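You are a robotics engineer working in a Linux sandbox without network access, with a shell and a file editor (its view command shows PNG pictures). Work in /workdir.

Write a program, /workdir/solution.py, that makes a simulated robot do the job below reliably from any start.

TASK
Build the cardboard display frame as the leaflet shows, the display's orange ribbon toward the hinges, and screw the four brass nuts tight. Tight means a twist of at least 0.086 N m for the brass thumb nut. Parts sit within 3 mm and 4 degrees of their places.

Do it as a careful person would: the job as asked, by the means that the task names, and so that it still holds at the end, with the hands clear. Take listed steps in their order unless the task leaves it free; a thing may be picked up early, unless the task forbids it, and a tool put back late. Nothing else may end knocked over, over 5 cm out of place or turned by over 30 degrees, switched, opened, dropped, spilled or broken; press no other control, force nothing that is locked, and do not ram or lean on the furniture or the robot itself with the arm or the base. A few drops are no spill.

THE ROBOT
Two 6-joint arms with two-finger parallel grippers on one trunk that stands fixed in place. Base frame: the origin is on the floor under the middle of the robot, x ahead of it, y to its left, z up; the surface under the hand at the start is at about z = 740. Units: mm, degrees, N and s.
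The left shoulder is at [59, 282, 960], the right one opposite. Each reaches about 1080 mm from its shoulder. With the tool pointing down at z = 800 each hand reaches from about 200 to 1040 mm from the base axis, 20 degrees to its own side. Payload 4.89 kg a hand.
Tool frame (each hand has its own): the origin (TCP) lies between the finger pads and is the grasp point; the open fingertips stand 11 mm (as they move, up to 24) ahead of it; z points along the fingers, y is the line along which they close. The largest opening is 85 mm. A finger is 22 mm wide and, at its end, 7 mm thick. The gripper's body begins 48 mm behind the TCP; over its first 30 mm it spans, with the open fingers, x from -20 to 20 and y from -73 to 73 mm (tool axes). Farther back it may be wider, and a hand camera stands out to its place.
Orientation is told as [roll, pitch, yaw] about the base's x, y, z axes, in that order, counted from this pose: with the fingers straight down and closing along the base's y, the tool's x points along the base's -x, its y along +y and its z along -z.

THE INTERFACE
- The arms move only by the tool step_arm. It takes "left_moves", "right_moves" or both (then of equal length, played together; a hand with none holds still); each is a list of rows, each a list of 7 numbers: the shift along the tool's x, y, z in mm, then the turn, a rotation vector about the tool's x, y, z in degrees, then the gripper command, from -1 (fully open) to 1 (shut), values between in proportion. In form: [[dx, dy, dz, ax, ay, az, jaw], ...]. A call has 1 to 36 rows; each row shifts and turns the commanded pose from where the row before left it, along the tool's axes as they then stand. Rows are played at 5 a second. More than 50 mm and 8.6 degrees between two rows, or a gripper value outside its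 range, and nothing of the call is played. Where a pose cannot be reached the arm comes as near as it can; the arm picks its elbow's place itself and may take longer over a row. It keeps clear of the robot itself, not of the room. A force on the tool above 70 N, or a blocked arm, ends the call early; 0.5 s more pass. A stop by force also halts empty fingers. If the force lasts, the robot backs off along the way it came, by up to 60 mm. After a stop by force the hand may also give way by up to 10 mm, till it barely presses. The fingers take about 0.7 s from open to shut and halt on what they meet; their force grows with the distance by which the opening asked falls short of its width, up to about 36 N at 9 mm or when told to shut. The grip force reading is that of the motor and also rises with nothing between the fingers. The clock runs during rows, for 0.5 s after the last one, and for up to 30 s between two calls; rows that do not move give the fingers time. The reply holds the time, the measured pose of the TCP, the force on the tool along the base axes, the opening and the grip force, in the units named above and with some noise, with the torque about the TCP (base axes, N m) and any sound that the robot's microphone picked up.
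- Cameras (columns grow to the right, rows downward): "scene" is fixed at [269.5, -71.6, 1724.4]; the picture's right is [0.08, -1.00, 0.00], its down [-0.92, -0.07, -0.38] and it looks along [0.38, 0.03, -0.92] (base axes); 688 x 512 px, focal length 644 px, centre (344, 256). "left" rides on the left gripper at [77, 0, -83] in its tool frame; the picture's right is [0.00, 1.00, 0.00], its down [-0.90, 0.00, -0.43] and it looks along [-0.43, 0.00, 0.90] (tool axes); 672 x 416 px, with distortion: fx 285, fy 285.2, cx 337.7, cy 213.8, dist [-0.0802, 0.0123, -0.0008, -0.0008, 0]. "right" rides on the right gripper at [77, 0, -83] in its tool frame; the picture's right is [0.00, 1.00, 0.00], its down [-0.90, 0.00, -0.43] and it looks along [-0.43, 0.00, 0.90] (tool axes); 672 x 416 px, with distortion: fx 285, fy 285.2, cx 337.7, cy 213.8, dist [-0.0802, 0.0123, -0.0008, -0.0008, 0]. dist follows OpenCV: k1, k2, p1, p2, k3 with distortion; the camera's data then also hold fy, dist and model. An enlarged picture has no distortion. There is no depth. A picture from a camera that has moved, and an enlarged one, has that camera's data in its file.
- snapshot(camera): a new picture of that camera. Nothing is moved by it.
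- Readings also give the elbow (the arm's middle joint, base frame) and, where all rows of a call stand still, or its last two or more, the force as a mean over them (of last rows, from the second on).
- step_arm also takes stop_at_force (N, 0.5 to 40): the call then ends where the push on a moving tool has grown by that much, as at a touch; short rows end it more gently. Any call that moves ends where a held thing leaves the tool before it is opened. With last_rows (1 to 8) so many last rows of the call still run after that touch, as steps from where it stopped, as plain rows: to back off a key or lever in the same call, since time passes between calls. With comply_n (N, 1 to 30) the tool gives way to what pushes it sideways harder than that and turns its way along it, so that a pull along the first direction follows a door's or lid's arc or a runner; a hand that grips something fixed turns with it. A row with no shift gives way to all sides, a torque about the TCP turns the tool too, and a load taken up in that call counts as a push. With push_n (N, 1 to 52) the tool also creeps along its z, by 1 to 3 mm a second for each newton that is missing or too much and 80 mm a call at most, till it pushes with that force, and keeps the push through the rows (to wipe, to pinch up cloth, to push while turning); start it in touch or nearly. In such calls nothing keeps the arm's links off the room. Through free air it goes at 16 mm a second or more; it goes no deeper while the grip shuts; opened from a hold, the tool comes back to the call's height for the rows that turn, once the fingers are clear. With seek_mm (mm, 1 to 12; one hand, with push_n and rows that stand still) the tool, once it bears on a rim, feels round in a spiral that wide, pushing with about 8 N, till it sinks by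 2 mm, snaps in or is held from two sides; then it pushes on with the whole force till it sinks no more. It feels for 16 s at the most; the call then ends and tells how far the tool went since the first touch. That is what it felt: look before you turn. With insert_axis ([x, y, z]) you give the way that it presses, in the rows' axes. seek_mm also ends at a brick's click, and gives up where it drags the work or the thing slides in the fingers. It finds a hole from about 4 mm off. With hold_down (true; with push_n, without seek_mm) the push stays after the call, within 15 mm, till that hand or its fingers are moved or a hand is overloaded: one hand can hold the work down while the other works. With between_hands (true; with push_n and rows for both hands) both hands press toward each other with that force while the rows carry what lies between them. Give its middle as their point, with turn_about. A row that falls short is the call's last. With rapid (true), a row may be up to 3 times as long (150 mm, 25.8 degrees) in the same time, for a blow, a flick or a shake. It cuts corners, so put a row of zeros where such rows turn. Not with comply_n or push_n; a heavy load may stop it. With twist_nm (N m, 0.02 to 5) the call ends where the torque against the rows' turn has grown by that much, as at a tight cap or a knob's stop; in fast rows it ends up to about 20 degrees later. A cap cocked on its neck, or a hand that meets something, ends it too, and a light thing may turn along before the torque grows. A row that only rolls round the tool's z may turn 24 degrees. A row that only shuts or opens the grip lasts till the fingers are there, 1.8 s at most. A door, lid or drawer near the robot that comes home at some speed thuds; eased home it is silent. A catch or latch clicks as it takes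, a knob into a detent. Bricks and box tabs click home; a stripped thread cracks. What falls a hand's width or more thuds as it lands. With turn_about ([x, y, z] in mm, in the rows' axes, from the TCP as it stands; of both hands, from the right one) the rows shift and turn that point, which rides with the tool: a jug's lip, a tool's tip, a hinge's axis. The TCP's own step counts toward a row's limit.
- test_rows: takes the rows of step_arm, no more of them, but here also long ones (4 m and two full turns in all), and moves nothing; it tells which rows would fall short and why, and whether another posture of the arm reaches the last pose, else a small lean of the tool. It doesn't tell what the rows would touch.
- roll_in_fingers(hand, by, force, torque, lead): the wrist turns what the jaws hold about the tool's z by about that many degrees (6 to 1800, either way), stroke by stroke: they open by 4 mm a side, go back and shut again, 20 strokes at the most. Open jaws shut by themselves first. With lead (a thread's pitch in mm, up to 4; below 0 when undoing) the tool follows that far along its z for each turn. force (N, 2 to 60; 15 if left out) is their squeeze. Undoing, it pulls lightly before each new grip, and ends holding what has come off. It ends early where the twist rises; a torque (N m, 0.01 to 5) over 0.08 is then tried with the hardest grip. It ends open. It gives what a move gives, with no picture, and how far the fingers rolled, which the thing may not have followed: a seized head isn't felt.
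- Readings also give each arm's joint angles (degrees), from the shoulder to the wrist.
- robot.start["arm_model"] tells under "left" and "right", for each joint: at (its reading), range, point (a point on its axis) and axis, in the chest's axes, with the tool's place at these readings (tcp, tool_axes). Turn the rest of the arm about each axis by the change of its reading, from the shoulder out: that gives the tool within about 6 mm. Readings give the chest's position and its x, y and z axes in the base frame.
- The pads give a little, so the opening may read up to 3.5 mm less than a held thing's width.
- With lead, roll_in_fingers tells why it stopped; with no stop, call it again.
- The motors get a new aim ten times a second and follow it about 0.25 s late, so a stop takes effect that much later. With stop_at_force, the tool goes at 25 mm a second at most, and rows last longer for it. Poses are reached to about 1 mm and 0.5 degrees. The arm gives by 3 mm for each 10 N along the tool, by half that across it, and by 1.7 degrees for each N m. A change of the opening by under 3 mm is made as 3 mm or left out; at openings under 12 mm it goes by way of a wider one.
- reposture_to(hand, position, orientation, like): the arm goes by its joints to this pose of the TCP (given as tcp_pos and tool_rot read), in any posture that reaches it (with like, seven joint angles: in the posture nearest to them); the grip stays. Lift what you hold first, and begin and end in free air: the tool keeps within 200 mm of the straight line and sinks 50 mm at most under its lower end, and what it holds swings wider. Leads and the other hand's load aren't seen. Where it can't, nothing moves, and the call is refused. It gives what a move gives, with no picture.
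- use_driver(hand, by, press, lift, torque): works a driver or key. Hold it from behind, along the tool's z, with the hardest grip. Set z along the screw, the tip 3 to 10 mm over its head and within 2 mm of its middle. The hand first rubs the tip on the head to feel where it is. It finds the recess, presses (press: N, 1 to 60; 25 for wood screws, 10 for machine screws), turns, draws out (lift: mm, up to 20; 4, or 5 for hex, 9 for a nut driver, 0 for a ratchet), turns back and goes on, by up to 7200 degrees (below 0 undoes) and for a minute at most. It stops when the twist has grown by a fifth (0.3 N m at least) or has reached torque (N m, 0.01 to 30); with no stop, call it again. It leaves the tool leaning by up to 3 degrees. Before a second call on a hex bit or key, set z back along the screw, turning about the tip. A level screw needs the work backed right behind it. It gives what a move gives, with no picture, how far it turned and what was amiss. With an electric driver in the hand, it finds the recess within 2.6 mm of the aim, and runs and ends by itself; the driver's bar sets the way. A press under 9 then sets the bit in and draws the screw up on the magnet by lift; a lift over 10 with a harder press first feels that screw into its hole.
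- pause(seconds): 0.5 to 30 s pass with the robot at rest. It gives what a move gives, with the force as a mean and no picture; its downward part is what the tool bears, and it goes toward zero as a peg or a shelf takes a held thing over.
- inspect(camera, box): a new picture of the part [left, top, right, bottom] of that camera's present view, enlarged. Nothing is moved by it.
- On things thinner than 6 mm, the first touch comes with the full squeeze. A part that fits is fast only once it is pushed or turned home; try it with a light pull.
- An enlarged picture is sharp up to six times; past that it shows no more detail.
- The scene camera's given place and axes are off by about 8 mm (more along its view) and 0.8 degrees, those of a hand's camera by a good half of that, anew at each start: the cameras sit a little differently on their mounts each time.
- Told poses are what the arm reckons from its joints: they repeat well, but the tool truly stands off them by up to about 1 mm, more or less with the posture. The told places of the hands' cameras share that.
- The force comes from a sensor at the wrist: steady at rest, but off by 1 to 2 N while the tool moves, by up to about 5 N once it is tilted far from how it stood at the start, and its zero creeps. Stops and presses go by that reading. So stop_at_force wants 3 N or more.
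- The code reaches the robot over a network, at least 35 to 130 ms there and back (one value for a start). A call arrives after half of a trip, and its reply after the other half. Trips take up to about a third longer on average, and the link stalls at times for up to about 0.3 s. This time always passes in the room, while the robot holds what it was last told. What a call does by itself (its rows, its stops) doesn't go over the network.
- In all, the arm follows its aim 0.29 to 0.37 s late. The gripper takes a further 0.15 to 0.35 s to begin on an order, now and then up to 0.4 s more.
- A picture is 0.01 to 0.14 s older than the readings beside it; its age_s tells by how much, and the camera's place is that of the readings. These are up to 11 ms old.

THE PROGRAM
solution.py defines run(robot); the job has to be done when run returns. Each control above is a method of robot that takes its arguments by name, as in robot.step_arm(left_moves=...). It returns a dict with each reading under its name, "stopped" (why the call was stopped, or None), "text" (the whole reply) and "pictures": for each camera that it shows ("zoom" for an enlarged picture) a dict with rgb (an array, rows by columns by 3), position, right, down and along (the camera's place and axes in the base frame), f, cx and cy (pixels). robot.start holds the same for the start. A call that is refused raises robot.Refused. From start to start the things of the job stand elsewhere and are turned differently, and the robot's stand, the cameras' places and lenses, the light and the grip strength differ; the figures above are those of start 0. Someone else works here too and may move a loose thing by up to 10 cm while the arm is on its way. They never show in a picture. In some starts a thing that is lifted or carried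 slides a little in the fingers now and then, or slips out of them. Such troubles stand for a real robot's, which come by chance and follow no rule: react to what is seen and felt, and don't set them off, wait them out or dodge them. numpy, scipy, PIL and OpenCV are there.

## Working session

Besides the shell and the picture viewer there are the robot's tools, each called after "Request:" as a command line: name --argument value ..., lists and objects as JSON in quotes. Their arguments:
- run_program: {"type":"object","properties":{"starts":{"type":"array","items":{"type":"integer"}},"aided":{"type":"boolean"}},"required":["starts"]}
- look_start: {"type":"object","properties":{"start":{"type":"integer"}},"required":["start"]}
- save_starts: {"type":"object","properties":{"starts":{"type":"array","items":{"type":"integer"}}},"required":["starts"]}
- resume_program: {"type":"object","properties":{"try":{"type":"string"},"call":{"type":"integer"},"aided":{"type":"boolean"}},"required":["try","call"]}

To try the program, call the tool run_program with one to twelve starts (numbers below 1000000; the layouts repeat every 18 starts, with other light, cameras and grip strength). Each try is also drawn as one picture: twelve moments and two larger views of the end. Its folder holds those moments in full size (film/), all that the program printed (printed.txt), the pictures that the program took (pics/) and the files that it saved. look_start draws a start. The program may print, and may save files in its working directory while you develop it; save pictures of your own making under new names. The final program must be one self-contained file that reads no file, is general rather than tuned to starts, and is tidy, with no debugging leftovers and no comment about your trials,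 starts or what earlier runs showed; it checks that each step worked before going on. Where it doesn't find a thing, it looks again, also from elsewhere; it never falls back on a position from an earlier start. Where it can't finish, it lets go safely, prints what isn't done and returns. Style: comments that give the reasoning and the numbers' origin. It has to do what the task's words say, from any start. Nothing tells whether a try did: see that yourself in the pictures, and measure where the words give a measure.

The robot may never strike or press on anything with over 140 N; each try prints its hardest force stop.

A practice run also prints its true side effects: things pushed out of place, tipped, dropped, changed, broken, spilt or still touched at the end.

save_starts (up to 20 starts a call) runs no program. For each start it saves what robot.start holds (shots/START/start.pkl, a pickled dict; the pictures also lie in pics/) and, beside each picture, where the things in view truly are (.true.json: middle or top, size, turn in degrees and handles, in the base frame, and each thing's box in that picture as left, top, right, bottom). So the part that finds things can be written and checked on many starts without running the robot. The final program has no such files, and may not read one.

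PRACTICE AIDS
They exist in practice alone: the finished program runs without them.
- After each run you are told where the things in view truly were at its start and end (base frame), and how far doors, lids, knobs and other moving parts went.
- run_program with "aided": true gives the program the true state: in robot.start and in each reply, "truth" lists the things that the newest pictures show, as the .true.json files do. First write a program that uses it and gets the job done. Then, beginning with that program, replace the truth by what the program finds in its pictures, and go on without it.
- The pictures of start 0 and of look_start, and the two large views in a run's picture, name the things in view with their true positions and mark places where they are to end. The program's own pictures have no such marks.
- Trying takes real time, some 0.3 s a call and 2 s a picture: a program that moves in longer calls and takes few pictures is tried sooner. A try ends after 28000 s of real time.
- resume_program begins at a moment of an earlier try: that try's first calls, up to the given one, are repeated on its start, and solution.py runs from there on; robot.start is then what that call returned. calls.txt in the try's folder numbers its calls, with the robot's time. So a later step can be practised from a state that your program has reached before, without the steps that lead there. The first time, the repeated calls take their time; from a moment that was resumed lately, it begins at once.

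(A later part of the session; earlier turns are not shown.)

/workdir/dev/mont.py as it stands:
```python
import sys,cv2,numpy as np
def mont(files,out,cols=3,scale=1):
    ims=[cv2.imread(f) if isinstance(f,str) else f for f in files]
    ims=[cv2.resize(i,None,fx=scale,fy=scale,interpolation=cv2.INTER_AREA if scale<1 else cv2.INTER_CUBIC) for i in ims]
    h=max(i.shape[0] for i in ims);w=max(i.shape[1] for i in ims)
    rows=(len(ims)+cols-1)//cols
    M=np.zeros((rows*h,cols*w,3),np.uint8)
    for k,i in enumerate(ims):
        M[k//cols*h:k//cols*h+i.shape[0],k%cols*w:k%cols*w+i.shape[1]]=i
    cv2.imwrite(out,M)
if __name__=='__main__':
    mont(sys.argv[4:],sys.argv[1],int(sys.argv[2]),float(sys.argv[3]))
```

```bash
cd /workdir && cat src/d_bench.py
```

```text
# ---------------------------------------------------------------- the table and what lies on it

# The leaflet's layers, each with the height of its top face over the plate's. The display's
# flange lies on the spacers, and the two frames pass round it.
LAYERS = ((SPACER, 3.6), (SPACER, 7.2), (DISPLAY, 14.5), (FRAME, 10.8), (FRAME, 14.4), (BEZEL, 18.0))


def tile_boxes(size, count):
    """Boxes that cover a picture, count by count, and overlap by a tenth."""
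    tile = np.array(size) / (0.9 * count + 0.1)
    return [[*(0.9 * tile * index), *(0.9 * tile * index + tile)] for index in itertools.product(range(count), repeat=2)]


class Bench:
    """The two arms, the plate with the layers on it so far, and the parts that lie loose."""

    def __init__(self, robot):
        self.robot = robot
        self.arms = [Arm(robot, "left"), Arm(robot, "right")]
        self.active = self.arms[1]
        self.room = Room(self.arms)
        self.level = 0
        self.loose = {part: [] for part, _ in LAYERS}
        # After any surprise, what is known of the loose things' places is not trusted.
        self.stale = True

    @property
    def plate(self):
        """The middle of the plate's top face; y points toward the hinges."""
        return self.room.plate

    @property
    def table_z(self):
        return self.plate[2, 3] - PLATE.thickness

    def topmost(self, level):
        """The part whose face lies round the studs after so many layers, and that face's height."""
        return [layer for layer in ((PLATE, 0.0),) + LAYERS[:level] if layer[0] is not DISPLAY][-1]

    @property
    def stack_top(self):
        return self.topmost(self.level)[1]

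    def attempt(self, step, *arguments):
        """Runs a step; if it fails, lets go safely and gives None."""
        try:
            return step(*arguments)
        except Trouble as trouble:
            print(f"Noticed: {trouble}.")
            log("TROUBLE in", step.__name__)  #D
            self.stale = True
            for arm in self.arms:
                self.let_go(arm)
            return None

    @staticmethod
    def let_go(arm):
        """Puts a load back where it came from, or else straight down, and lifts the hand clear."""
        def holds():
            return arm.grip(arm.opening) > arm.opening + 2.0

        if arm.way_back is not None and holds():
            with suppress(Trouble):
                arm.travel(raised(arm.way_back, 25.0), hang=8.0)
            with suppress(Trouble):
                if holds():
                    arm.lower(raised(arm.aim, arm.way_back[2, 3] - arm.aim[2, 3] - 1.0), 4.0)
        arm.way_back = None
        with suppress(Trouble):
            if arm.opening > 0.0:
                arm.grip(min(FULL_OPEN, max(arm.opening, arm.read("grip_width")) + 10.0))
            arm.move(arm.cleared(arm.aim), step=10.0)

    @staticmethod
    def park(arm):
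        if gap(arm.aim, arm.rest)[0] > 10.0:
            arm.travel(arm.rest)

    def use(self, arm):
        """One arm works at a time; the other waits at its side."""
        self.active = arm
        for other in self.arms:
            if other is not arm:
                self.park(other)
        return arm

    def overviews(self):
        """Pictures of the whole table: from the scene camera and, if more are asked for, from each
        hand at three places, 320 mm up and so above the leaflet."""
        for arm in self.arms:
            self.park(arm)
        size = np.shape(self.robot.start["pictures"]["scene"]["rgb"])[1::-1]
        SHOT[0] += 9  #D
        yield [View(self.robot.inspect(camera="scene", box=np.rint(box).astype(int).tolist())["pictures"]["zoom"])
               for box in tile_boxes(size, 3)]
        for arm in self.arms:
            arm.opening, sets = FULL_OPEN, []
            arm.travel(raised(arm.rest, 60.0))
            for x, y in ((380.0, 280.0), (380.0, 60.0), (640.0, 140.0)):
                place = np.array([x, y * arm.outward, TABLE_Z + 320.0])
                arm.travel(pose(place, tool_axes(arm.bearing(place))))
                sets.append([arm.enlarge(box) for box in tile_boxes(arm.size, 2)])
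            arm.travel(raised(arm.rest, 60.0))
            self.park(arm)
            yield from sets

    @staticmethod
    def table_plan(views, cell):
        """All that the arms can reach, at the height of the parts' tops."""
        return Plan(views, np.array([620.0, 0.0, TABLE_Z + 12.0]), 520.0, cell)

    def find_stack(self, views, plan):
        """The plate under the outline that lies about where it did or has hinges on one side, or None."""
        for guess in STACK.matches(plan, 12):
            top, share = STACK.confirm(views, guess, (6.0, 4.0, 2.0), lies_level)
            for plate in (raised(top, -self.stack_top) @ flat_pose((0, 0, 0), yaw) for yaw in (0, 180)):
                familiar = self.plate is not None and level_gap(plate, self.plate) < 22.0 and gap(plate, self.plate)[1] < 8.0
                if share and (familiar or hinge_contrast(views, plate) > 1.7):
                    return plate
        return None

    def renew_plate(self, views, plan):
        """Finds the plate in an overview. A hand's measurement is finer and stands unless the plate
        has moved by more than the scene camera errs. Gives the plate as these views show it."""
        seen = self.find_stack(views, plan)
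        log("overview plate", None if seen is None else fmt(seen))  #D
        if seen is not None and (self.plate is None or level_gap(seen, self.plate) > 30.0 or gap(seen, self.plate)[1] > 8.0):
            self.room.plate = flat_pose([*seen[:2, 3], TABLE_Z + PLATE.thickness], yaw_of(seen))
            self.room.include(carry(self.plate, PLATE.corners))
        return self.plate if seen is None else seen

    def survey(self, wanted):
        """Renews the list of loose parts, and goes on looking till the plate and the wanted part are seen."""
        parts = list(dict.fromkeys(part for part, _ in LAYERS[self.level:]))
        self.loose = {part: [] for part in self.loose}
        for views in self.overviews():
            plan = self.table_plan(views, 2.0)
            plate = self.renew_plate(views, plan)
            for part in (part for part in parts if not self.loose[part]):
                for frame in part.search(views, plan, 8):
                    if plate is None or level_gap(frame, plate) > 30.0:
                        # From afar heights are not to be trusted, and places only to some 20 mm.
                        self.loose[part].append(flat_pose([*frame[:2, 3], TABLE_Z + 15.0], yaw_of(frame)))
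                        self.room.include(carry(frame, part.corners * [0.75, 0.5, 0.0]))
            log("survey", {part.name: [f[:2, 3].round() for f in frames] for part, frames in self.loose.items()})  #D
            if plate is not None and self.loose[wanted]:
                break
        self.stale = False
        if self.plate is None:
            raise Trouble("the back plate is not to be seen")

    def calibrate(self, arm):
        """On the sheet that this arm can look at from the most sides."""
        if self.stale or not self.loose[SPACER]:
            self.survey(SPACER)
        options = [(part, frame, [tool for tool in arm.calibration_poses(frame) if self.room.allows(arm, tool)])
                   for part in (SPACER, FRAME, BEZEL) for frame in self.loose[part]]
        options = [option for option in options if len(option[2]) >= 6]
        if not options:
            raise Trouble(f"no sheet lies where the {arm.side} hand can look at it from all sides")
        arm.opening = FULL_OPEN
        self.use(arm).calibrate(*min(options, key=lambda option: arm.strain(option[2][0]) - 5 * len(option[2])))
        return True

    def view_stack(self, arm, end=0):
        """A picture from over the plate's middle, or from over one end (-1 or 1) toward the other."""
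        point = carry(self.plate, [50.0 * end, 0.0, 0.0])
        yaw, bearing = yaw_of(self.plate), arm.bearing(point)
        yaw = yaw + 90.0 * (1 + end) if end else bearing + wrap(yaw - bearing, 180.0)
        arm.opening = FULL_OPEN
        arm.travel(self.room.viewpoint(arm, point, 125.0, yaw))
        return arm.look(carry(self.plate, PLATE.corners), 40.0)

    def fit_plate(self, arm, view, level):
        """Renews the plate's pose, with so many layers on it; tells whether that worked.
        The topmost face tells the height best. As it has half a mm of play on the studs,
        their tips then tell the place, until nuts may hide them."""
        part, top = self.topmost(level)
        studs = [Studs(HOLES)] * (level < len(LAYERS))

        def refine(plate):
            face = flat_pose([*plate[:2, 3], self.plate[2, 3] + top], yaw_of(plate))
            face, share = STACK.confirm([view], face, (6.0, 4.0, 2.0), keeps_plane(face))
            if not share:
                return plate, 0.0
            plate = raised(face, -top)
            ends = arm.look_at_ends(raised(plate, (top + STUD_TOP) / 2), 16.0)
            plate, share = fit(ends, Assembly([(part, top)] + [(tips, 0.0) for tips in studs]), plate, conditions=lies_level)
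            log("   joint", fmt(plate), "share %.2f" % share)  #D
            for tips in studs:
                plate = fit(ends, tips, plate, (1.0, 0.6, 0.4), keeps_plane(plate))[0]
            return plate, share

        plate, share = refine(self.plate)
        if share < 0.33:
            rough = self.find_stack([view], Plan([view], self.plate[:3, 3] + top * UP, 130.0, 1.5))
            if rough is not None:
                plate, share = refine(rough)
        log("plate", arm.side, fmt(plate), "share %.2f" % share)  #D
        # The two hands agree on its height within 2 mm; a fit to the foot of a wall is off by 3.6.
        if share < 0.33 or (level and abs(plate[2, 3] - self.plate[2, 3]) > 2.7):
            return False
        self.room.plate = flat_pose(plate[:3, 3], yaw_of(plate))
        return True

    def stud_shift(self, arm, places):
        """How far these studs' tips show from where the plate was measured, with a load in hand."""
        plate, studs = self.plate, Studs(places)

        def keeps_turn(frame):
            return np.append(keeps_plane(plate)(frame), 8.0 * wrap(yaw_of(frame) - yaw_of(plate)))

        seen, share = fit([arm.look(carry(plate, studs.tips), 10.0)], studs, plate, conditions=keeps_turn)
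        shift = (carry(seen, places) - carry(plate, places)).mean(0) * [1.0, 1.0, 0.0]
        log("   near studs", shift.round(2), "share %.2f" % share)  #D
        if share < 0.3 or np.linalg.norm(shift) > 1.8:
            raise Trouble("the plate has moved since it was measured")
        return shift

    def measure_stack(self, arm, end=0):
        if not self.fit_plate(arm, self.view_stack(arm, end), self.level):
            raise Trouble("the stack does not show where and as it should")
```

```bash
cd /workdir && for s in 10 1; do echo == $s; grep -n "plate \|joint\|PRINT\|holder\|final" runs/031_start$s/log.txt | tail -42 | cut -c1-170; done; cat runs/031_start10/poses.txt | head -40
```

```text
== 10
98:348/116    joint [724.92  25.12 747.67] yaw -45.01 tilt 0.01 share 0.82
99:348/116 plate left [725.06  24.84 747.67] yaw -44.98 tilt 0.01 share 0.82
101:351/119    joint [724.91  25.11 747.71] yaw -45.01 tilt 0.00 share 0.83
102:351/119 plate left [725.05  24.84 747.7 ] yaw -44.99 tilt 0.01 share 0.83
113:384/131    joint [725.3   25.04 747.65] yaw -44.99 tilt 0.00 share 0.85
114:384/131 plate left [725.3   25.04 747.65] yaw -44.99 tilt 0.00 share 0.85
116:388/140 overview plate [724.9   20.9  758.57] yaw -45.23 tilt 0.06
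118:397/143    joint [725.07  25.13 747.83] yaw -44.95 tilt 0.00 share 0.85
119:397/143 plate left [725.07  25.13 747.83] yaw -44.95 tilt 0.00 share 0.85
125:431/152    joint [725.02  25.12 747.66] yaw -44.94 tilt 0.00 share 0.84
126:431/152 plate left [725.02  25.12 747.66] yaw -44.94 tilt 0.00 share 0.84
137:488/164    joint [725.13  23.89 746.88] yaw -45.22 tilt 0.00 share 0.74
138:488/164 plate right [725.13  23.89 746.88] yaw -45.22 tilt 0.00 share 0.74
149:541/176    joint [725.69  23.56 746.97] yaw -45.48 tilt 0.00 share 0.68
150:541/176 plate right [725.69  23.56 746.97] yaw -45.48 tilt 0.00 share 0.68
161:592/188    joint [725.71  23.31 746.83] yaw -45.64 tilt 0.00 share 0.57
162:592/188 plate right [725.71  23.31 746.83] yaw -45.64 tilt 0.00 share 0.57
173:648/200    joint [726.9   23.26 746.78] yaw -45.40 tilt 0.00 share 0.62
174:648/200 plate right [726.9   23.26 746.78] yaw -45.40 tilt 0.00 share 0.62
176:655/200 holder left True [670.   81.7 784.6] yaw -135.30 tilt 135.30 vs [669.88  81.08 786.93] yaw -135.40 tilt 135.00
177:659/203    joint [726.63  23.35 746.26] yaw -45.39 tilt 0.00 share 0.57
178:659/203 plate right [726.63  23.35 746.26] yaw -45.39 tilt 0.00 share 0.57
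187:740/204    final ['fingers rolled: 16.0', 'strokes: 2', 'stopped: the twist at the wrist rose to the torque asked for']
188:746/207    joint [726.76  23.24 746.64] yaw -45.67 tilt 0.01 share 0.57
189:746/207 plate right [726.76  23.24 746.64] yaw -45.67 tilt 0.01 share 0.57
191:751/211    joint [726.8   23.43 746.68] yaw -45.65 tilt 0.01 share 0.57
192:751/211 plate right [726.8   23.43 746.68] yaw -45.65 tilt 0.01 share 0.57
201:834/212    final ['fingers rolled: 36.0', 'strokes: 2', 'stopped: the twist at the wrist rose to the torque asked for']
202:840/215    joint [726.7   22.64 746.63] yaw -45.87 tilt 0.00 share 0.58
203:840/215 plate right [726.7   22.64 746.63] yaw -45.87 tilt 0.00 share 0.58
205:854/217 plate left [726.05  23.44 749.4 ] yaw -45.78 tilt 0.10 share 0.00
206:854/217 PRINT Noticed: the stack does not show where and as it should.
208:862/226 overview plate [726.54  19.48 755.1 ] yaw -46.15 tilt 0.06
209:869/227 plate left [725.75  23.52 749.44] yaw -45.77 tilt 0.09 share 0.00
210:869/227 PRINT Noticed: the stack does not show where and as it should.
212:878/236 overview plate [726.56  19.52 754.92] yaw -46.10 tilt 0.06
213:883/237 plate left [725.93  23.68 749.46] yaw -45.79 tilt 0.09 share 0.00
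214:883/237 PRINT Noticed: the stack does not show where and as it should.
216:892/246 overview plate [726.58  19.37 755.29] yaw -46.12 tilt 0.06
217:898/247 plate left [725.59  23.46 749.59] yaw -45.79 tilt 0.09 share 0.00
218:898/247 PRINT Noticed: the stack does not show where and as it should.
221:906/247 PRINT Not done: screw 2 of the nuts tight.
== 1
185:794/216 plate right [662.59  27.6  746.14] yaw -30.66 tilt 0.00 share 0.57
187:798/220    joint [662.57  27.67 746.19] yaw -30.60 tilt 0.00 share 0.58
188:798/220 plate right [662.57  27.67 746.19] yaw -30.60 tilt 0.00 share 0.58
196:918/221    final ['fingers rolled: 360.0', 'strokes: 6']
197:925/222 plate right [663.09  25.67 748.39] yaw -31.92 tilt 0.09 share 0.00
198:925/222 PRINT Noticed: the stack does not show where and as it should.
200:937/231 overview plate None
201:944/234    joint [662.01  26.31 746.22] yaw -31.91 tilt 0.00 share 0.63
202:944/234 plate right [662.01  26.31 746.22] yaw -31.91 tilt 0.00 share 0.63
204:951/234 holder left True [592.8  69.5 784.7] yaw -122.10 tilt 135.40 vs [593.09  69.23 786.36] yaw -121.91 tilt 135.00
205:955/235 plate right [663.14  25.63 748.5 ] yaw -31.95 tilt 0.07 share 0.00
206:955/235 PRINT Noticed: the stack does not show where and as it should.
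208:967/244 overview plate None
209:974/247    joint [662.19  26.07 746.35] yaw -31.94 tilt 0.00 share 0.62
210:974/247 plate right [662.19  26.07 746.35] yaw -31.94 tilt 0.00 share 0.62
212:981/247 holder left True [594.3  69.8 784.7] yaw -122.00 tilt 134.90 vs [593.28  69.03 786.5 ] yaw -121.94 tilt 135.00
213:984/250    joint [662.11  26.11 746.26] yaw -31.93 tilt 0.00 share 0.58
214:984/250 plate right [662.11  26.11 746.26] yaw -31.93 tilt 0.00 share 0.58
219:1014/251    final ['fingers rolled: 1.0', 'strokes: 2', 'stopped: the twist at the wrist rose to the torque asked for']
220:1021/254    joint [661.69  25.72 746.09] yaw -32.45 tilt 0.00 share 0.58
221:1021/254 plate right [661.69  25.72 746.09] yaw -32.45 tilt 0.00 share 0.58
223:1034/256 plate left [659.79  26.35 747.85] yaw -32.41 tilt 0.10 share 0.00
224:1034/256 PRINT Noticed: the stack does not show where and as it should.
226:1043/265 overview plate [649.98  43.   734.58] yaw -32.78 tilt 0.02
227:1049/268    joint [661.05  25.49 746.31] yaw -32.42 tilt 0.01 share 0.56
228:1049/268 plate left [661.05  25.49 746.31] yaw -32.42 tilt 0.01 share 0.56
230:1057/268 holder right True [729.3 -17.6 784.7] yaw 57.70 tilt 135.10 vs [729.59 -18.04 786.46] yaw 57.58 tilt 135.00
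231:1061/271    joint [661.37  25.68 746.22] yaw -32.38 tilt 0.00 share 0.49
232:1061/271 plate left [661.37  25.68 746.22] yaw -32.38 tilt 0.00 share 0.49
241:1173/272    final ['fingers rolled: 251.0', 'strokes: 5', 'stopped: the twist at the wrist rose to the torque asked for']
242:1179/273 plate left [660.68  26.36 748.48] yaw -32.19 tilt 0.05 share 0.00
243:1179/273 PRINT Noticed: the stack does not show where and as it should.
245:1192/282 overview plate [649.14  35.19 729.81] yaw -32.34 tilt 0.03
246:1198/285    joint [661.49  25.68 746.09] yaw -32.19 tilt 0.00 share 0.55
247:1198/285 plate left [661.49  25.68 746.09] yaw -32.19 tilt 0.00 share 0.55
249:1206/285 holder right True [730.1 -17.2 784.7] yaw 58.10 tilt 135.10 vs [730.21 -17.57 786.24] yaw 57.81 tilt 135.00
250:1211/286 plate left [660.67  26.46 748.4 ] yaw -32.16 tilt 0.06 share 0.00
251:1211/286 PRINT Noticed: the stack does not show where and as it should.
253:1223/295 overview plate [648.44  36.86 728.3 ] yaw -31.82 tilt 0.04
254:1229/296 plate left [660.68  26.57 747.85] yaw -32.12 tilt 0.10 share 0.00
255:1229/296 PRINT Noticed: the stack does not show where and as it should.
258:1236/296 PRINT Not done: screw 2 of the nuts tight.
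10 468.27363201001407 115.96920620811851 988.5338858125881
11 644.0782231980838 80.27993720833774 988.9525763747371
12 600.6792326297744 135.11937745308796 889.8207504142426
13 468.3909673945403 116.90739419832029 888.9944318726925
14 551.105845864442 11.448771545389093 889.2628858251702
15 620.0950144144732 21.74132778227259 988.7561104514656
16 546.8545035624695 89.55575259763373 954.6986577698468
17 493.3507316724609 180.331098711808 924.9967907168696
18 479.3791453874676 43.41316916274842 986.399776892522
19 602.4606317463293 169.86851264458284 986.4324435338162
20 532.3606317463294 163.2757744630311 886.8258933534644
21 479.21657667297956 43.56376668584346 886.8741953638423
22 609.2024883056947 57.87995415698368 887.2132063759011
23 638.1446359401916 121.41120262291494 986.4958572533087
24 544.6237872300956 95.39033372469343 951.5903936884833
25 439.49725499450085 99.04472413325284 924.4028375194218
26 672.3199854439644 75.35804531079361 953.0523920770374
27 672.3199854439644 75.35804531079361 953.0523920770374
28 672.3199854439644 75.35804531079361 953.0523920770374
29 843.4373352383539 -27.08195544537144 966.8710509604476
30 843.0797643444431 -24.390736880664534 878.04851496554
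31 843.2732141640912 -24.301448478366254 877.1624143088789
32 683.4570309596046 63.000878810203716 898.9286663958535
33 671.1781921213918 76.39352964721668 898.8352165762055
34 671.1781921213918 76.39352964721668 898.8353039207443
35 671.1781921213918 76.40415390037965 898.8353039207443
36 671.0601403568164 77.21790084609789 950.9564524535353
37 671.0601403568164 77.22117593627384 950.9563651089967
38 671.0495161036534 77.22117593627384 950.9563651089967
39 670.4486553951899 76.80839261474189 949.3052789384091
40 670.4486553951899 76.80839261474189 949.3051915938704
41 670.4453803050139 76.80830527020315 949.3051915938704
42 670.4453803050139 76.80839261474189 949.3052789384091
43 670.4453803050139 76.80839261474189 949.3052789384091
44 670.3162364985104 79.81866710066829 956.5810392973092
45 670.3162364985104 79.81866710066829 956.5810392973092
46 670.3162364985104 79.81866710066829 956.5810392973092
47 485.7148047689695 142.3483230121812 969.912292565079
48 484.2983874716104 142.13281247948694 880.5417213111722
49 484.2476179086188 142.0403415031731 880.2175096349337
```

```bash
cd /workdir && cat src/b_vision.py
```

```text
# ---------------------------------------------------------------- pictures

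def yellowness(rgb):
    """About 0.2 on the table, up to 0.9 on wood and card, from 1.2 on brass."""
    r, g, b = np.moveaxis(np.maximum(rgb, 0.0) + 2.0, -1, 0)
    return np.minimum(0.5 * np.log(r * g / b ** 2), 1.4)


class View:
    """An enlarged picture: a plain pinhole view with its camera's pose."""

    def __init__(self, picture, correction=np.eye(4)):
        self.rgb = cv2.GaussianBlur(np.asarray(picture["rgb"], np.float32), (0, 0), 0.7)
        axes = np.array([picture["right"], picture["down"], picture["along"]], float).T
        self.told = pose(picture["position"], Rotation.from_matrix(axes).as_matrix())
        self.camera = self.told @ correction
        self.f = picture["f"]
        # The given centre counts from the pixels' corner, array indices from their middle.
        self.centre = np.array([picture["cx"], picture["cy"]]) - 0.5
        # On a log scale an edge is as strong in shade as in light.
        self.log = np.log(self.rgb + 12.0)

    @property
    def eye(self):
        return self.camera[:3, 3]

    @cached_property
    def nut_cues(self):
        """Yellowness, which falls at a nut's contour, and brightness, which falls at its bore.
        Where brass mirrors the lamp it burns out to white, so what outshines the table counts as yellow."""
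        light = self.rgb[..., :2].min(-1)
        glare = np.clip((light - max(195.0, np.percentile(light, 80) + 15.0)) / 35.0, 0.0, 1.0)
        yellow = np.minimum(yellowness(self.rgb) + 1.2 * glare, 1.4)
        return cv2.GaussianBlur(np.dstack([yellow, self.log[..., :2].mean(-1)]).astype(np.float32), (0, 0), 1.0)

    def project(self, points, camera=None):
        camera = self.camera if camera is None else camera
        q = (np.asarray(points, float) - camera[:3, 3]) @ camera[:3, :3]
        return self.centre + self.f * q[..., :2] / np.maximum(q[..., 2:], 1.0)

    def holds(self, pixels, margin=1.0):
        size = np.array(self.rgb.shape[1::-1])
        return np.all((pixels >= margin) & (pixels <= size - 1 - margin), axis=-1)

    def shows(self, points):
        return self.holds(self.project(points), 3.0)

    @staticmethod
    def sample(image, pixels):
        grid = np.asarray(pixels, np.float32).reshape(len(pixels), -1, 2)
        values = cv2.remap(image, grid[..., 0], grid[..., 1], cv2.INTER_LINEAR, borderMode=cv2.BORDER_REPLICATE)
        return values.reshape(np.shape(pixels)[:-1] + image.shape[2:])


class Plan:
    """A level square around a point as the views show it from straight above, on a regular grid."""

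    def __init__(self, views, middle, half, cell):
        self.cell = cell
        steps = np.arange(-half, half + cell / 2, cell)
        self.points = middle + np.stack(np.meshgrid(steps, steps, [0.0], indexing="ij"), -1)[:, :, 0]
        self.seen = np.zeros(self.points.shape[:2], bool)
        self.rgb = np.zeros(self.seen.shape + (3,), np.float32)
        self.slopes = np.zeros(self.seen.shape + (2, 3), np.float32)
        for view in views:
            pixels = view.project(self.points)
            fresh = view.holds(pixels, 3) & ~self.seen
            if not fresh.any():
                continue
            # Each view is smoothed to the grid and differenced alone, so seams make no edges.
            size = view.f * cell / np.linalg.norm(self.points[fresh].mean(0) - view.eye)
            rgb = view.sample(cv2.GaussianBlur(view.rgb, (0, 0), max(0.3, 0.4 * size)), pixels)
            self.slopes[fresh] = np.stack(np.gradient(np.log(rgb + 12.0), axis=(0, 1)), -2)[fresh]
            self.rgb[fresh] = rgb[fresh]
            self.seen |= fresh

    @cached_property
    def directions(self):
        """Edge directions as complex numbers of twice the angle, of length 1 on any clear edge."""
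        field = ((self.slopes[..., 0, :] + 1j * self.slopes[..., 1, :]) ** 2).mean(-1)
        return ndimage.gaussian_filter(field / (np.abs(field) + 0.035 ** 2), 0.7).astype(np.complex64)

    def ring(self, inner, outer):
        """Weights of a mean over a ring, and the offsets that they belong to as complex numbers."""
        count = int(outer / self.cell)
        x, y = self.cell * np.mgrid[-count:count + 1, -count:count + 1]
        weights = (np.hypot(x, y) >= inner) & (np.hypot(x, y) <= outer)
        return weights / weights.sum(), x + 1j * y

    def ring_mean(self, image, inner, outer):
        return cv2.filter2D(image, -1, self.ring(inner, outer)[0])

    def roundness(self, radius):
        """Near 1 at the middle of a circular edge of that radius."""
        weights, offsets = self.ring(radius - 0.9, radius + 0.9)
        stencil = weights * np.exp(2j * np.angle(offsets))
        return sum(cv2.filter2D(part(self.directions).copy(), -1, part(stencil).copy()) for part in (np.real, np.imag))

    def clutter(self):
        """Where the plan shows anything but the bare table, whose colour is the commonest one."""
        log = np.log(self.rgb + 12.0)
        odd = log - np.median(log[self.seen], axis=0)
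        shade = odd.mean(-1, keepdims=True)
        edges = np.sqrt((self.slopes ** 2).sum(-2).mean(-1)) / self.cell
        return ~self.seen | (np.abs(odd - shade).max(-1) > 0.11) | (np.abs(shade[..., 0]) > 0.7) | (edges > 0.07)

    def peaks(self, score, least):
        """Indices of the local best scores, 7 mm or more apart, best first."""
        tops = np.argwhere((score == ndimage.maximum_filter(score, int(14 / self.cell))) & (score > least))
        return sorted(map(tuple, tops), key=lambda index: -score[index])


# ---------------------------------------------------------------- fitting shapes to edges

# Found edges: their points in the shape's frame, their pixels, the picture's normals there in mm
# per pixel, and the number that could have been found.
Edges = namedtuple("Edges", "points pixels normals possible")


class Sections:
    """Short picture lines across a shape's edges. Each row of the shape holds an edge point,
    the direction from which the line comes, and the direction of the edge."""

    def __init__(self, view, rows, frame, reach):
        self.view, self.points = view, rows[:, 0]
        self.at = view.project(carry(frame, self.points))
        self.along = view.project(carry(frame, self.points + 0.3 * rows[:, 2])) - self.at
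        out = view.project(carry(frame, self.points - rows[:, 1])) - self.at
        normal = unit(self.along[:, ::-1] * [1, -1] + 1e-9)
        scale = (out * normal).sum(1)
        self.normal, self.scale = normal * np.sign(scale)[:, None], np.abs(scale) + 1e-6
        half = np.clip(reach * self.scale, 2.5, 60.0)
        self.steps = np.arange(-np.ceil(half.max()) - 2, np.ceil(half.max()) + 2.1, 0.5)
        self.lines = self.at[:, None] + self.steps[:, None] * self.normal[:, None]
        self.usable = (np.abs(self.steps) <= half[:, None]) & view.holds(self.lines, 3)

    def profiles(self, image):
        return sum(self.view.sample(image, self.lines + k * self.along[:, None]) for k in (-1, 0, 1)) / 3

    def edges(self, found, index, slope):
        """The edges at the crest of the slope next to each index, to a fraction of a pixel."""
        rows = np.flatnonzero(found)
        nearby = np.clip(index[rows, None] + np.arange(-2, 3), 1, len(self.steps) - 2)
        index = nearby[np.arange(len(rows)), slope[rows[:, None], nearby].argmax(1)]
        left, middle, right = (slope[rows, index + k] for k in (-1, 0, 1))
        offset = self.steps[index] + np.clip(0.25 * (left - right) / np.minimum(left - 2 * middle + right, -1e-6), -0.3, 0.3)
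        return Edges(self.points[rows], self.at[rows] + offset[:, None] * self.normal[rows],
                     self.normal[rows] / self.scale[rows, None], self.view.holds(self.at, 3).sum())


def has_colour(rgb, colour):
    """Loose tests on colour ratios, which hold under any of the room's lights."""
    r, g, b = np.moveaxis(np.maximum(rgb, 0.0) + 6.0, -1, 0)
    # In bright light red is clipped first; on these warm colours it is to green as green is to blue.
    r = np.where(r > 250.0, np.maximum(r, g * g / b), r)
    tests = {"brown": (r > 1.2 * g) & (g > 1.15 * b) & (r > 1.65 * b) & (r > 35),
             "orange": (r > 1.45 * g) & (r > 2.3 * b) & (r > 55),
             "green": (g > 1.05 * r) & (g > 1.3 * b),
             "white": (r < 1.65 * b) & (g < 1.1 * r) & (g > 0.95 * b) & (g > 60),
             "black": (r < 1.9 * b)}
    return np.select([np.asarray(colour) == name for name in tests], list(tests.values()), True)


def first_steps(sections, colour):
    """The first clear step that leaves the colour: a top face's own border, not its side wall's."""
    profile = sections.profiles(sections.view.rgb)
    slope = 2 * np.sqrt((np.gradient(np.log(profile + 12.0), axis=1) ** 2).mean(-1))
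    peak = (slope >= np.roll(slope, 1, 1)) & (slope > np.roll(slope, -1, 1)) & sections.usable
    peak &= has_colour(np.roll(profile, 4, axis=1), colour)
    peak &= (slope > 0.028) & (slope > 0.35 * (slope * peak).max(1, keepdims=True))
    # The log scale draws a blurred edge toward its dark side; plain brightness tells its place.
    return sections.edges(peak.any(1), peak.argmax(1), np.sqrt((np.gradient(profile, axis=1) ** 2).mean(-1)))


def edge_misfit(view, frame, edges, camera=None):
    return ((view.project(carry(frame, edges.points), camera) - edges.pixels) * edges.normals).sum(1)


def solve(misfit, softness, prior, rounds=4):
    """Gauss-Newton from zero. misfit gives measurements, of which stray ones count for little
    (Cauchy weights), and conditions that always count."""
    x = np.zeros(len(prior))
    for _ in range(rounds):
        measured, wanted = misfit(x)
        residual = np.concatenate([measured, wanted])
        weight = np.concatenate([1 / (1 + (measured / softness) ** 2), np.ones(len(wanted))])
        jacobian = np.stack([(np.concatenate(misfit(x + 0.01 * step)) - residual) / 0.01 for step in np.eye(len(x))], 1)
        normal = jacobian.T @ (jacobian * weight[:, None]) + np.diag(prior + 1e-4)
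        x = x - np.linalg.solve(normal, jacobian.T @ (weight * residual) + prior * x)
    return x


def lies_level(frame):
    return 8.0 * np.degrees(frame[:2, 2])


def keeps_plane(reference):
    def conditions(frame):
        return np.append(lies_level(frame), 10.0 * (frame[2, 3] - reference[2, 3]))
    return conditions


def fit(views, shape, frame, reaches=None, conditions=None):
    """Draws the shape's pose onto its edges, sought within ever shorter reaches (mm).
    Gives the pose and the share of the edges in view that agree with it."""
    for reach in reaches or shape.reaches:
        found = [shape.edges(view, frame, reach) for view in views]
        if sum(len(edges.points) for edges in found) < 15:
            return frame, 0.0

        def misfit(x, start=frame, found=found):
            moved = start @ nudge(x)
            measured = np.concatenate([edge_misfit(view, moved, edges) for view, edges in zip(views, found)])
            return measured, conditions(moved) if conditions else np.zeros(0)

        frame = frame @ nudge(solve(misfit, max(0.15 * reach, shape.roughness), reach * shape.caution))
    agreed = sum((np.abs(edge_misfit(view, frame, edges)) < shape.roughness + 0.1 + 0.4 * np.linalg.norm(edges.normals, axis=1)).sum()
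                 for view, edges in zip(views, found))
    return frame, agreed / max(sum(edges.possible for edges in found), shape.least_edges)


# ---------------------------------------------------------------- the flat parts

HOLES = np.array([[68.0, 31.0, 0.0], [68.0, -31.0, 0.0], [-68.0, -31.0, 0.0], [-68.0, 31.0, 0.0]])
STUD_TOP = 26.0


def rectangle_edges(half_x, half_y, face_inside, centre=(0.0, 0.0), spacing=3.0):
    rows = []
    for axis, sign in itertools.product((0, 1), (-1, 1)):
        half = (half_x, half_y)
        reach = half[1 - axis] - 2.5
        for along in np.linspace(-reach, reach, int(2 * reach / spacing) + 1):
            point, inward = np.array([*centre, 0.0]), np.zeros(3)
            point[axis] += sign * half[axis]
            point[1 - axis] += along
            inward[axis] = -sign if face_inside else sign
            rows.append([point, inward, np.cross(UP, inward)])
    return np.array(rows)


def circle_edges(centre, radius, count, face_inside):
    out = heading(np.arange(count) * 360.0 / count)
    return np.stack([centre + radius * out, -out if face_inside else out, np.cross(UP, out)], 1)


def grid_points(xs, ys):
    return np.array([[x, y, 0.0] for x in xs for y in ys])


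class Part:
    """A flat part. Its frame lies in the middle of its top face, x along its length.

    groups are edge rows with their face's colour and the range of reaches that they are good for;
    faces are points with the colour that they show.
    """

    reaches = (6.0, 4.0, 2.0, 1.2, 0.8)
    roughness = 0.12
    # Height and tilt are held back while the edges are still uncertain.
    caution = 0.02 * np.array([0, 0, 1, 1, 1, 0])

    def __init__(self, name, half, thickness, groups, faces, period=180.0, least_share=0.6):
        self.name, self.half, self.thickness, self.faces = name, np.array(half), thickness, faces
        self.period, self.least_share = period, least_share
        self.rows = np.concatenate([rows for rows, _, _ in groups])
        self.colour = np.concatenate([[colour] * len(rows) for rows, colour, _ in groups])
        self.ranges = np.concatenate([[span] * len(rows) for rows, _, span in groups])
        self.corners = grid_points((-half[0], half[0]), (-half[1], half[1]))
        self.least_edges = 0.6 * (self.ranges[:, 0] == 0).sum()

    def edges(self, view, frame, reach):
        good = (self.ranges[:, 0] <= reach) & (reach <= self.ranges[:, 1])
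        return first_steps(Sections(view, self.rows[good], frame, reach), self.colour[good, None])

    def shows_faces(self, views, frame):
        for points, colour in self.faces:
            pixels = [view.project(carry(frame, points)) for view in views]
            right = [view.holds(at) & has_colour(view.sample(view.rgb, at), colour) for view, at in zip(views, pixels)]
            if np.any(right, axis=0).mean() < 0.65:
                return False
        return True

    def matches(self, plan, count):
        """The poses at which the outline best meets the plan's edge directions."""
        size = plan.seen.shape[0]
        shape = [fft.next_fast_len(size + int(self.half[0] / plan.cell))] * 2
        field = fft.fft2(plan.directions, shape)
        points, normals = (self.rows[self.ranges[:, 1] > 3, k] @ [1, 1j, 0] for k in (0, 1))
        best, best_yaw = np.full((size, size), -1.0, np.float32), np.zeros((size, size))
        for yaw in np.arange(0.0, self.period, 3.0):
            spin = np.exp(1j * np.radians(yaw))
            cells = points * spin / plan.cell
            stencil = np.zeros(shape, np.complex64)
            np.add.at(stencil, (np.rint(cells.real).astype(int), np.rint(cells.imag).astype(int)), (normals * spin) ** 2)
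            score = fft.ifft2(field * np.conj(fft.fft2(stencil))).real[:size, :size] / len(points)
            best_yaw[score > best] = yaw
            best = np.maximum(best, score)
        return [flat_pose(plan.points[index], best_yaw[index]) for index in plan.peaks(best, 0.15)[:count]]

    def confirm(self, views, guess, reaches=None, conditions=None):
        """The part's pose near the guess and the share of its edges, which is 0 if it is not there.
        Glare can bleach a face, so the colours decide only where the edges leave a doubt."""
        views = [view for view in views if view.shows(carry(guess, self.rows[:, 0])).any()]
        frame, share = fit(views, self, guess, reaches, conditions)
        return frame, share * (share > self.least_share and (share > 0.72 or self.shows_faces(views, frame)))

    def follow(self, view, frame, reaches=None):
        """The new pose of a part that was just seen there, or None. Its long edges alone, which
        also fit a part that has slid lengthwise, make up a third of all."""
        frame, share = fit([view], self, frame, reaches)
        log("      follow share %.2f" % share)  #D
        return frame if share > 0.45 else None

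    def search(self, views, plan, count=6):
        """All such parts in the plan, the clearest first."""
        found = []
        for frame, share in sorted((self.confirm(views, guess) for guess in self.matches(plan, count)), key=lambda result: -result[1]):
            if share and all(level_gap(frame, other) > 30.0 for other in found):
                found.append(frame)
        return found

    def sight(self, view, guess, radius):
        """Yields the parts of this kind that one view shows near the guess, level or aslant."""
        for height in (0.0, 14.0, -12.0):
            plan = Plan([view], guess[:3, 3] + height * UP, radius + 85.0, 1.5)
            for match, slant in itertools.product(self.matches(plan, 3), ((0, 0), (0, 10), (0, -10), (16, 0), (-16, 0))):
                frame, share = self.confirm([view], match @ nudge([0, 0, 0, *slant, 0]), (8.0, 6.0) + self.reaches)
                if share and level_gap(frame, guess) < radius:
                    yield frame


def sheet(name, colour, window):
    """The long outer edges carry a 1 mm strip of flutes, so they serve the rough fit alone."""
    outline = rectangle_edges(77.0, 40.0, True)
    ends = outline[:, 1, 0] != 0
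    holes = np.concatenate([circle_edges(hole, 2.75, 16, False) for hole in HOLES])
    bars = np.concatenate([grid_points(np.linspace(-55, 55, 8), (-32, 32)), grid_points((-69, 69), (-16, 0, 16))])
    return Part(name, (77.0, 39.0), 3.6,
                [(outline[ends], colour, (0, 9)), (outline[~ends], colour, (3, 9)),
                 (rectangle_edges(*window, False), colour, (0, 9)), (holes, colour, (0, 2))], [(bars, colour)])


def display_edges():
    screen = rectangle_edges(57.0, 20.0, True, centre=(0.0, -1.0), spacing=2.0)
    screen = screen[(screen[:, 0, 1] < 0) | (np.abs(screen[:, 0, 0]) > 25.0)]
    ribbon = rectangle_edges(22.1, 5.2, True, centre=(0.0, 18.9), spacing=2.0)
    return [(screen, "black", (0, 9)), (ribbon, "brown", (0, 4))]


SPACER = sheet("brown spacer", "brown", (50.0, 18.0))
FRAME = sheet("white frame", "white", (61.2, 25.2))
BEZEL = sheet("green bezel", "green", (55.0, 19.5))
PLATE = Part("back plate", (77.0, 40.0), 6.0, [(rectangle_edges(77.0, 40.0, True, spacing=2.0), "brown", (0, 9))],
             [(grid_points(np.linspace(-42, 42, 6), np.linspace(-14, 14, 5)), "brown")])
STACK = Part("stack", (77.0, 39.5), None, [(rectangle_edges(77.0, 39.5, True, spacing=2.0), "any", (0, 9))], [], least_share=0.4)
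DISPLAY = Part("display", (60.0, 24.0), 14.0, display_edges(),
               [(grid_points(np.linspace(-16, 16, 5), (17, 21)), "orange"),
                (grid_points(np.linspace(-48, 48, 7), (-14, -4, 6)), "black")], period=360.0, least_share=0.45)


class Studs:
    """The round tips of studs, 5 mm across, in the plate's frame."""

    reaches = (2.2, 1.5, 1.0, 0.6, 0.4)
    roughness = 0.08
    caution = Part.caution

    def __init__(self, places):
        self.tips = places + STUD_TOP * UP
        self.least_edges = 20 * len(places)

    def edges(self, view, frame, reach):
        eye, rows = carry(inverse(frame), view.eye), []
        for centre in self.tips - 2.5 * UP:
            sight = unit(centre - eye)
            up = unit(UP - sight[2] * sight)
            side = np.cross(sight, up)
            for angle in np.radians(np.linspace(-90, 90, 19)):
                out = np.cos(angle) * up + np.sin(angle) * side
                rows.append([centre + 2.5 * out, out, np.cross(sight, out)])
            rows += [[centre - depth * UP + 2.5 * out, out, up] for depth in (0.8, 1.6, 2.4) for out in (-side, side)]
        return first_steps(Sections(view, np.array(rows), frame, reach), "any")


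class Assembly:
    """Shapes, each with its height over the plate, that are fitted as one."""

    reaches = (2.2, 1.5, 1.0, 0.6)
    roughness, caution = Part.roughness, Part.caution
    least_edges = 120

    def __init__(self, members):
        self.members = members

    def edges(self, view, frame, reach):
        found = []
        for shape, height in self.members:
            edges = shape.edges(view, frame @ pose(height * UP), reach)
            found.append(edges._replace(points=edges.points + height * UP))
        *arrays, possible = zip(*found)
        return Edges(*map(np.concatenate, arrays), sum(possible))


def hinge_contrast(views, plate):
    """How much more edge there is where the hinges belong (two 32 mm leaves on the +y side)
    than beside them, as a ratio."""
    def edge_strength(xs):
        points = carry(plate, grid_points(xs, np.arange(44.0, 56.0, 0.5)) - 3.0 * UP)
        view = max(views, key=lambda view: view.shows(points).sum())
        across = view.sample(view.log, view.project(points)).reshape(len(xs), -1, 3)
        return np.median(np.abs(np.diff(across, axis=1)).sum((1, 2)))

    leaves = min(edge_strength(sign * np.arange(23.0, 50.0, 2.0)) for sign in (-1, 1))
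    return leaves / (edge_strength(np.arange(-14.0, 15.0, 2.0)) + 0.3)


# ---------------------------------------------------------------- the nuts

NUT_RADIUS = 8.0
NUT_PITCH = 0.8
NUT_TOP, NUT_BOTTOM = 4.5, -7.5


class Nut:
    """A knurl 16 mm across and 9 mm high on a collar 10.6 mm across and 3 mm high. Its frame lies
    in the knurl's middle, z away from the collar."""

    name = "nut"
    reaches = (2.5, 1.5, 1.0, 0.7)
    roughness = 0.25
    caution = np.array([0, 0, 0, 0.002, 0.002, 10.0])
    least_edges = 50
    # Radius of the side, radius of the chamfered rims, lower and upper end.
    bodies = ((7.95, 7.6, -4.4, 4.4), (5.3, 5.2, NUT_BOTTOM, -4.5))

    @staticmethod
    def contour(eye, side, rim, low, high):
        """Of a cylinder: its rims where just one of face and side is in view, and two side lines."""
        rows = []
        for z, face_seen in ((low, eye[2] < low), (high, eye[2] > high)):
            circle = circle_edges(z * UP, rim, 48, True)
            rows += list(circle[(-circle[:, 1] @ eye > rim) != face_seen])
        distance = np.hypot(eye[0], eye[1])
        if distance > 2 * side:
            for out in heading(np.degrees(np.arctan2(eye[1], eye[0]) + np.array([-1, 1]) * np.arccos(side / distance))):
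                rows += [[side * out + z * UP, -out, UP] for z in np.arange(low + 1.2, high - 1.0, 1.5)]
        return np.array(rows)

    def edges(self, view, frame, reach):
        eye = carry(inverse(frame), view.eye)
        contours = [self.contour(eye, *body) for body in self.bodies]
        pixels = [view.project(carry(frame, rows[:, 0])).astype(np.float32) for rows in contours]
        hulls = [cv2.convexHull(at) for at in pixels]
        rows = np.concatenate([rows[[cv2.pointPolygonTest(hull, point.tolist(), False) < 0 for point in at]]
                               for rows, at, hull in zip(contours, pixels, hulls[::-1])])
        outer = len(rows)
        if abs(unit(eye)[2]) > 0.3:
            # On the collar's side the bore begins 0.7 mm down, under a countersink.
            bore = circle_edges(UP * (NUT_TOP if eye[2] > 0 else NUT_BOTTOM + 0.7), 2.85, 32, False)
            rows = np.concatenate([rows, bore])
        sections = Sections(view, rows, frame, reach)
        cues = sections.profiles(view.nut_cues)
        fall = -np.gradient(np.concatenate([cues[:outer, :, 0], cues[outer:, :, 1]]), axis=1) * sections.usable
        return sections.edges(fall.max(1) > 0.012, fall.argmax(1), fall)

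    @staticmethod
    def spots(plan):
        """Places that may be nuts: brass patches of that size with no brass around them, their
        highlights filled in, and, as glare can bleach a whole top, rings around a darker bore."""
        yellow = ndimage.grey_closing(yellowness(plan.rgb), int(5.0 / plan.cell))
        brass = np.clip((yellow - 0.8) / 0.4, 0.0, 1.0)
        patch = ndimage.gaussian_filter(plan.ring_mean(brass, 0.0, 7.5) - 2.0 * plan.ring_mean(brass, 13.0, 17.0), 2.0 / plan.cell)
        light = plan.rgb.mean(-1)
        ring = plan.roundness(7.7) * (plan.ring_mean(light, 0.0, 2.0) < 0.8 * plan.ring_mean(light, 4.0, 6.5))
        return [plan.points[index] for index in plan.peaks(np.maximum(patch, ring), 0.45)]

    def find_pose(self, views, middle):
        """Tries each way a nut can lie: upright, upside down, on its side, on collar and knurl."""
        rests = [(0, 0), (180, 0)] + list(itertools.product((49, 90), range(0, 360, 45)))
        fits = []
        for tilt, azimuth in rests:
            fits.append(fit(views, self, pose(middle, turn(tilt * heading(azimuth))), (3.5,) + self.reaches))
            if len(fits) >= 2 and max(share for _, share in fits) > 0.85:
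                break
        return max(fits, key=lambda result: result[1])


NUT = Nut()


def crossing(eyes, points):
    """The point nearest to the rays from the eyes through the points, and how far they miss it."""
    across = [np.eye(3) - np.outer(ray, ray) for ray in unit(np.array(points) - eyes)]
    point = np.linalg.solve(sum(across) + 1e-6 * np.eye(3), sum(a @ eye for a, eye in zip(across, eyes)) + 1e-6 * np.array(points[0]))
    return point, max(np.linalg.norm(a @ (point - eye)) for a, eye in zip(across, eyes))
```

```bash
cd /workdir && cat dev/dbg.py; cat dev/replay.py; ls runs/031_start10/pics | tail -45 | head -20
```

```text
import sys,json,pickle,time,glob,os
sys.path.insert(0,'/workdir/dev')
from mont import mont
for _f in sorted(glob.glob('/workdir/src/[a-z]_*.py')): exec(compile(open(_f).read(),_f,'exec'))
np.set_printoptions(suppress=True,linewidth=200)
def pic(run,n):
    f=glob.glob(f'/workdir/runs/{run}/pics/{n:03d}_*.json')
    f=[x for x in f if 'true' not in x][0]
    P=json.load(open(f));P['rgb']=cv2.imread(f[:-4]+'png')[...,::-1];return P
def fmt(T): return '%s yaw %.2f tilt %.2f'%(T[:3,3].round(2),yaw_of(T),tilt_of(T))
def draw(v,part=None,frame=None,reach=1.2,s=1.5,gain=1.0):
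    im=cv2.resize(np.clip(v.rgb[...,::-1]*gain,0,255).astype(np.uint8),None,fx=s,fy=s,interpolation=cv2.INTER_CUBIC)
    if part is not None:
        e=part.edges(v,frame,reach)
        dots(im,v.project(carry(frame,e.points)),(255,0,0),s)
        dots(im,e.pixels,(0,255,255),s)
    return im
def dots(im,px,col,s,r=1.2):
    for p in np.reshape(px,(-1,2)):
        if np.all(np.abs(p)<5000): cv2.circle(im,tuple(np.rint(((p+.5)*s-.5)*16).astype(int).tolist()),int(r*16),col,-1,cv2.LINE_AA,4)
def load(run):
    d=glob.glob(f'/workdir/runs/{run}')[0];J=json.load(open(d+'/log.json'))
    fs=sorted(f for f in glob.glob(d+'/pics/*.json') if 'true' not in f and not os.path.basename(f).startswith('000'))
    assert len(fs)==len(J['log']),(len(fs),len(J['log']))
    for e,f in zip(J['log'],fs):
        P=json.load(open(f));P['rgb']=cv2.imread(f[:-4]+'png')[...,::-1];e['pic']=P;e['file']=f
        if 'frame' in e: e['frame']=np.array(e['frame'])
    return J
DATA=[18,19,20,21,23,27,28,29,30,32,33,35]
CORR={int(k):nudge(np.array(v)) for k,v in json.load(open('/workdir/dev/corr.json')).items()}
def shot(run,k):
    """k-th enlarged picture of a run (the number in the log), from 1"""
    d=glob.glob(f'/workdir/runs/{run}')[0]
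    fs=sorted((f for f in glob.glob(d+'/pics/*_zoom.json')),key=lambda f:int(os.path.basename(f).split('_')[0]))
    f=fs[k-1];P=json.load(open(f));P['rgb']=cv2.imread(f[:-4]+'png')[...,::-1];P['file']=f
    if os.path.exists(d+'/poses.txt'):
        for l in open(d+'/poses.txt'):
            w=l.split()
            if int(w[0])==k: P['position']=[float(x) for x in w[1:]]
    return P
class Fake:
    Refused=Exception
    def __init__(s,run):
        S=pickle.load(open(glob.glob(f'/workdir/runs/{run}')[0]+'/state.pkl','rb'));s.S=S
        s.start=dict(S['start']);s.start['pictures']={c:dict(p,rgb=np.zeros((512,688,3) if c=='scene' else (416,672,3),np.uint8)) for c,p in S['pics'].items()}
def arms_of(run):
    r=Fake(run);A=[Arm(r,'left'),Arm(r,'right')]
    for a,c in zip(A,r.S['corr']): a.correction=c
    return A
import re
def corr(run,side):
    for l in open(glob.glob(f'/workdir/runs/{run}')[0]+'/log.txt'):
        if 'calibrated '+side in l:
            m=re.findall(r'\[([^\]]*)\]',l); c=nudge(np.array([float(x) for x in (m[0]+' '+m[1]).split()]))
    return c
"""usage: replay.py run [gain] : re-runs the present sources on a recorded try; log goes to /tmp/replay/log.txt"""
exec(open('/workdir/dev/dbg.py').read())
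class Diverged(BaseException): pass
class Replay:
    replaying=True
    class Refused(Exception): pass
    def __init__(s,run,gain=1.0,stop=None):
        s.dir=glob.glob(f'/workdir/runs/{run}')[0];s.rec=[];s.gain=gain;s.stop=stop
        with open(s.dir+'/replies.pkl','rb') as f:
            try:
                while 1: s.rec.append(pickle.load(f))
            except EOFError: pass
        s.files=sorted(glob.glob(s.dir+'/pics/*_zoom.png'),key=lambda f:int(os.path.basename(f).split('_')[0]))
        s.start=s.rec[0][2]
        for c,p in s.start['pictures'].items(): p['rgb']=cv2.imread(f'{s.dir}/pics/000_{c}.png')[...,::-1]
        s.i=1;s.k=0;s.last=s.start
    def __getattr__(s,name):
        def call(**a):
            if name=='inspect':
                while s.i<len(s.rec) and s.rec[s.i][0]!='inspect': s.i+=1
                if s.i>=len(s.rec) or s.k==s.stop: raise Diverged('end')
                _,b,r=s.rec[s.i];s.i+=1
                if b['camera']!=a['camera'] or np.abs(np.array(b['box'])-a['box']).max()>40: raise Diverged(f'shot {s.k+1}: {a} vs {b}')
                rgb=cv2.imread(s.files[s.k])[...,::-1];s.k+=1
                if s.gain!=1: rgb=np.minimum(rgb*s.gain,255).astype(np.uint8)
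                return dict(r,pictures={'zoom':dict(r['pictures']['zoom'],rgb=rgb)})
            j=s.i
            while j<len(s.rec) and s.rec[j][0] not in (name,'inspect'): j+=1
            if j<len(s.rec) and s.rec[j][0]==name:
                s.i=j+1;s.last=s.rec[j][2]
                return s.last
            return dict(s.last,stopped=None)
        return call
def replay(name,gain=1.0,stop=None):
    os.makedirs('/tmp/replay',exist_ok=True);os.chdir('/tmp/replay')
    R=Replay(name,gain,stop);SHOT[0]=0;LOG.clear()
    try: run(R)
    except Diverged as e: say('diverged',e,'at shot',R.k,'of',len(R.files))
    os.chdir('/workdir')
if __name__=='__main__':
    t=time.time();replay(sys.argv[1],float(sys.argv[2]) if len(sys.argv)>2 else 1.0);say('took %.0f s'%(time.time()-t))
700_zoom.png
701_zoom.json
701_zoom.png
704_zoom.json
704_zoom.png
710_zoom.json
710_zoom.png
711_zoom.json
711_zoom.png
712_zoom.json
712_zoom.png
713_zoom.json
713_zoom.png
714_zoom.json
714_zoom.png
715_zoom.json
715_zoom.png
716_zoom.json
716_zoom.png
717_zoom.json
```

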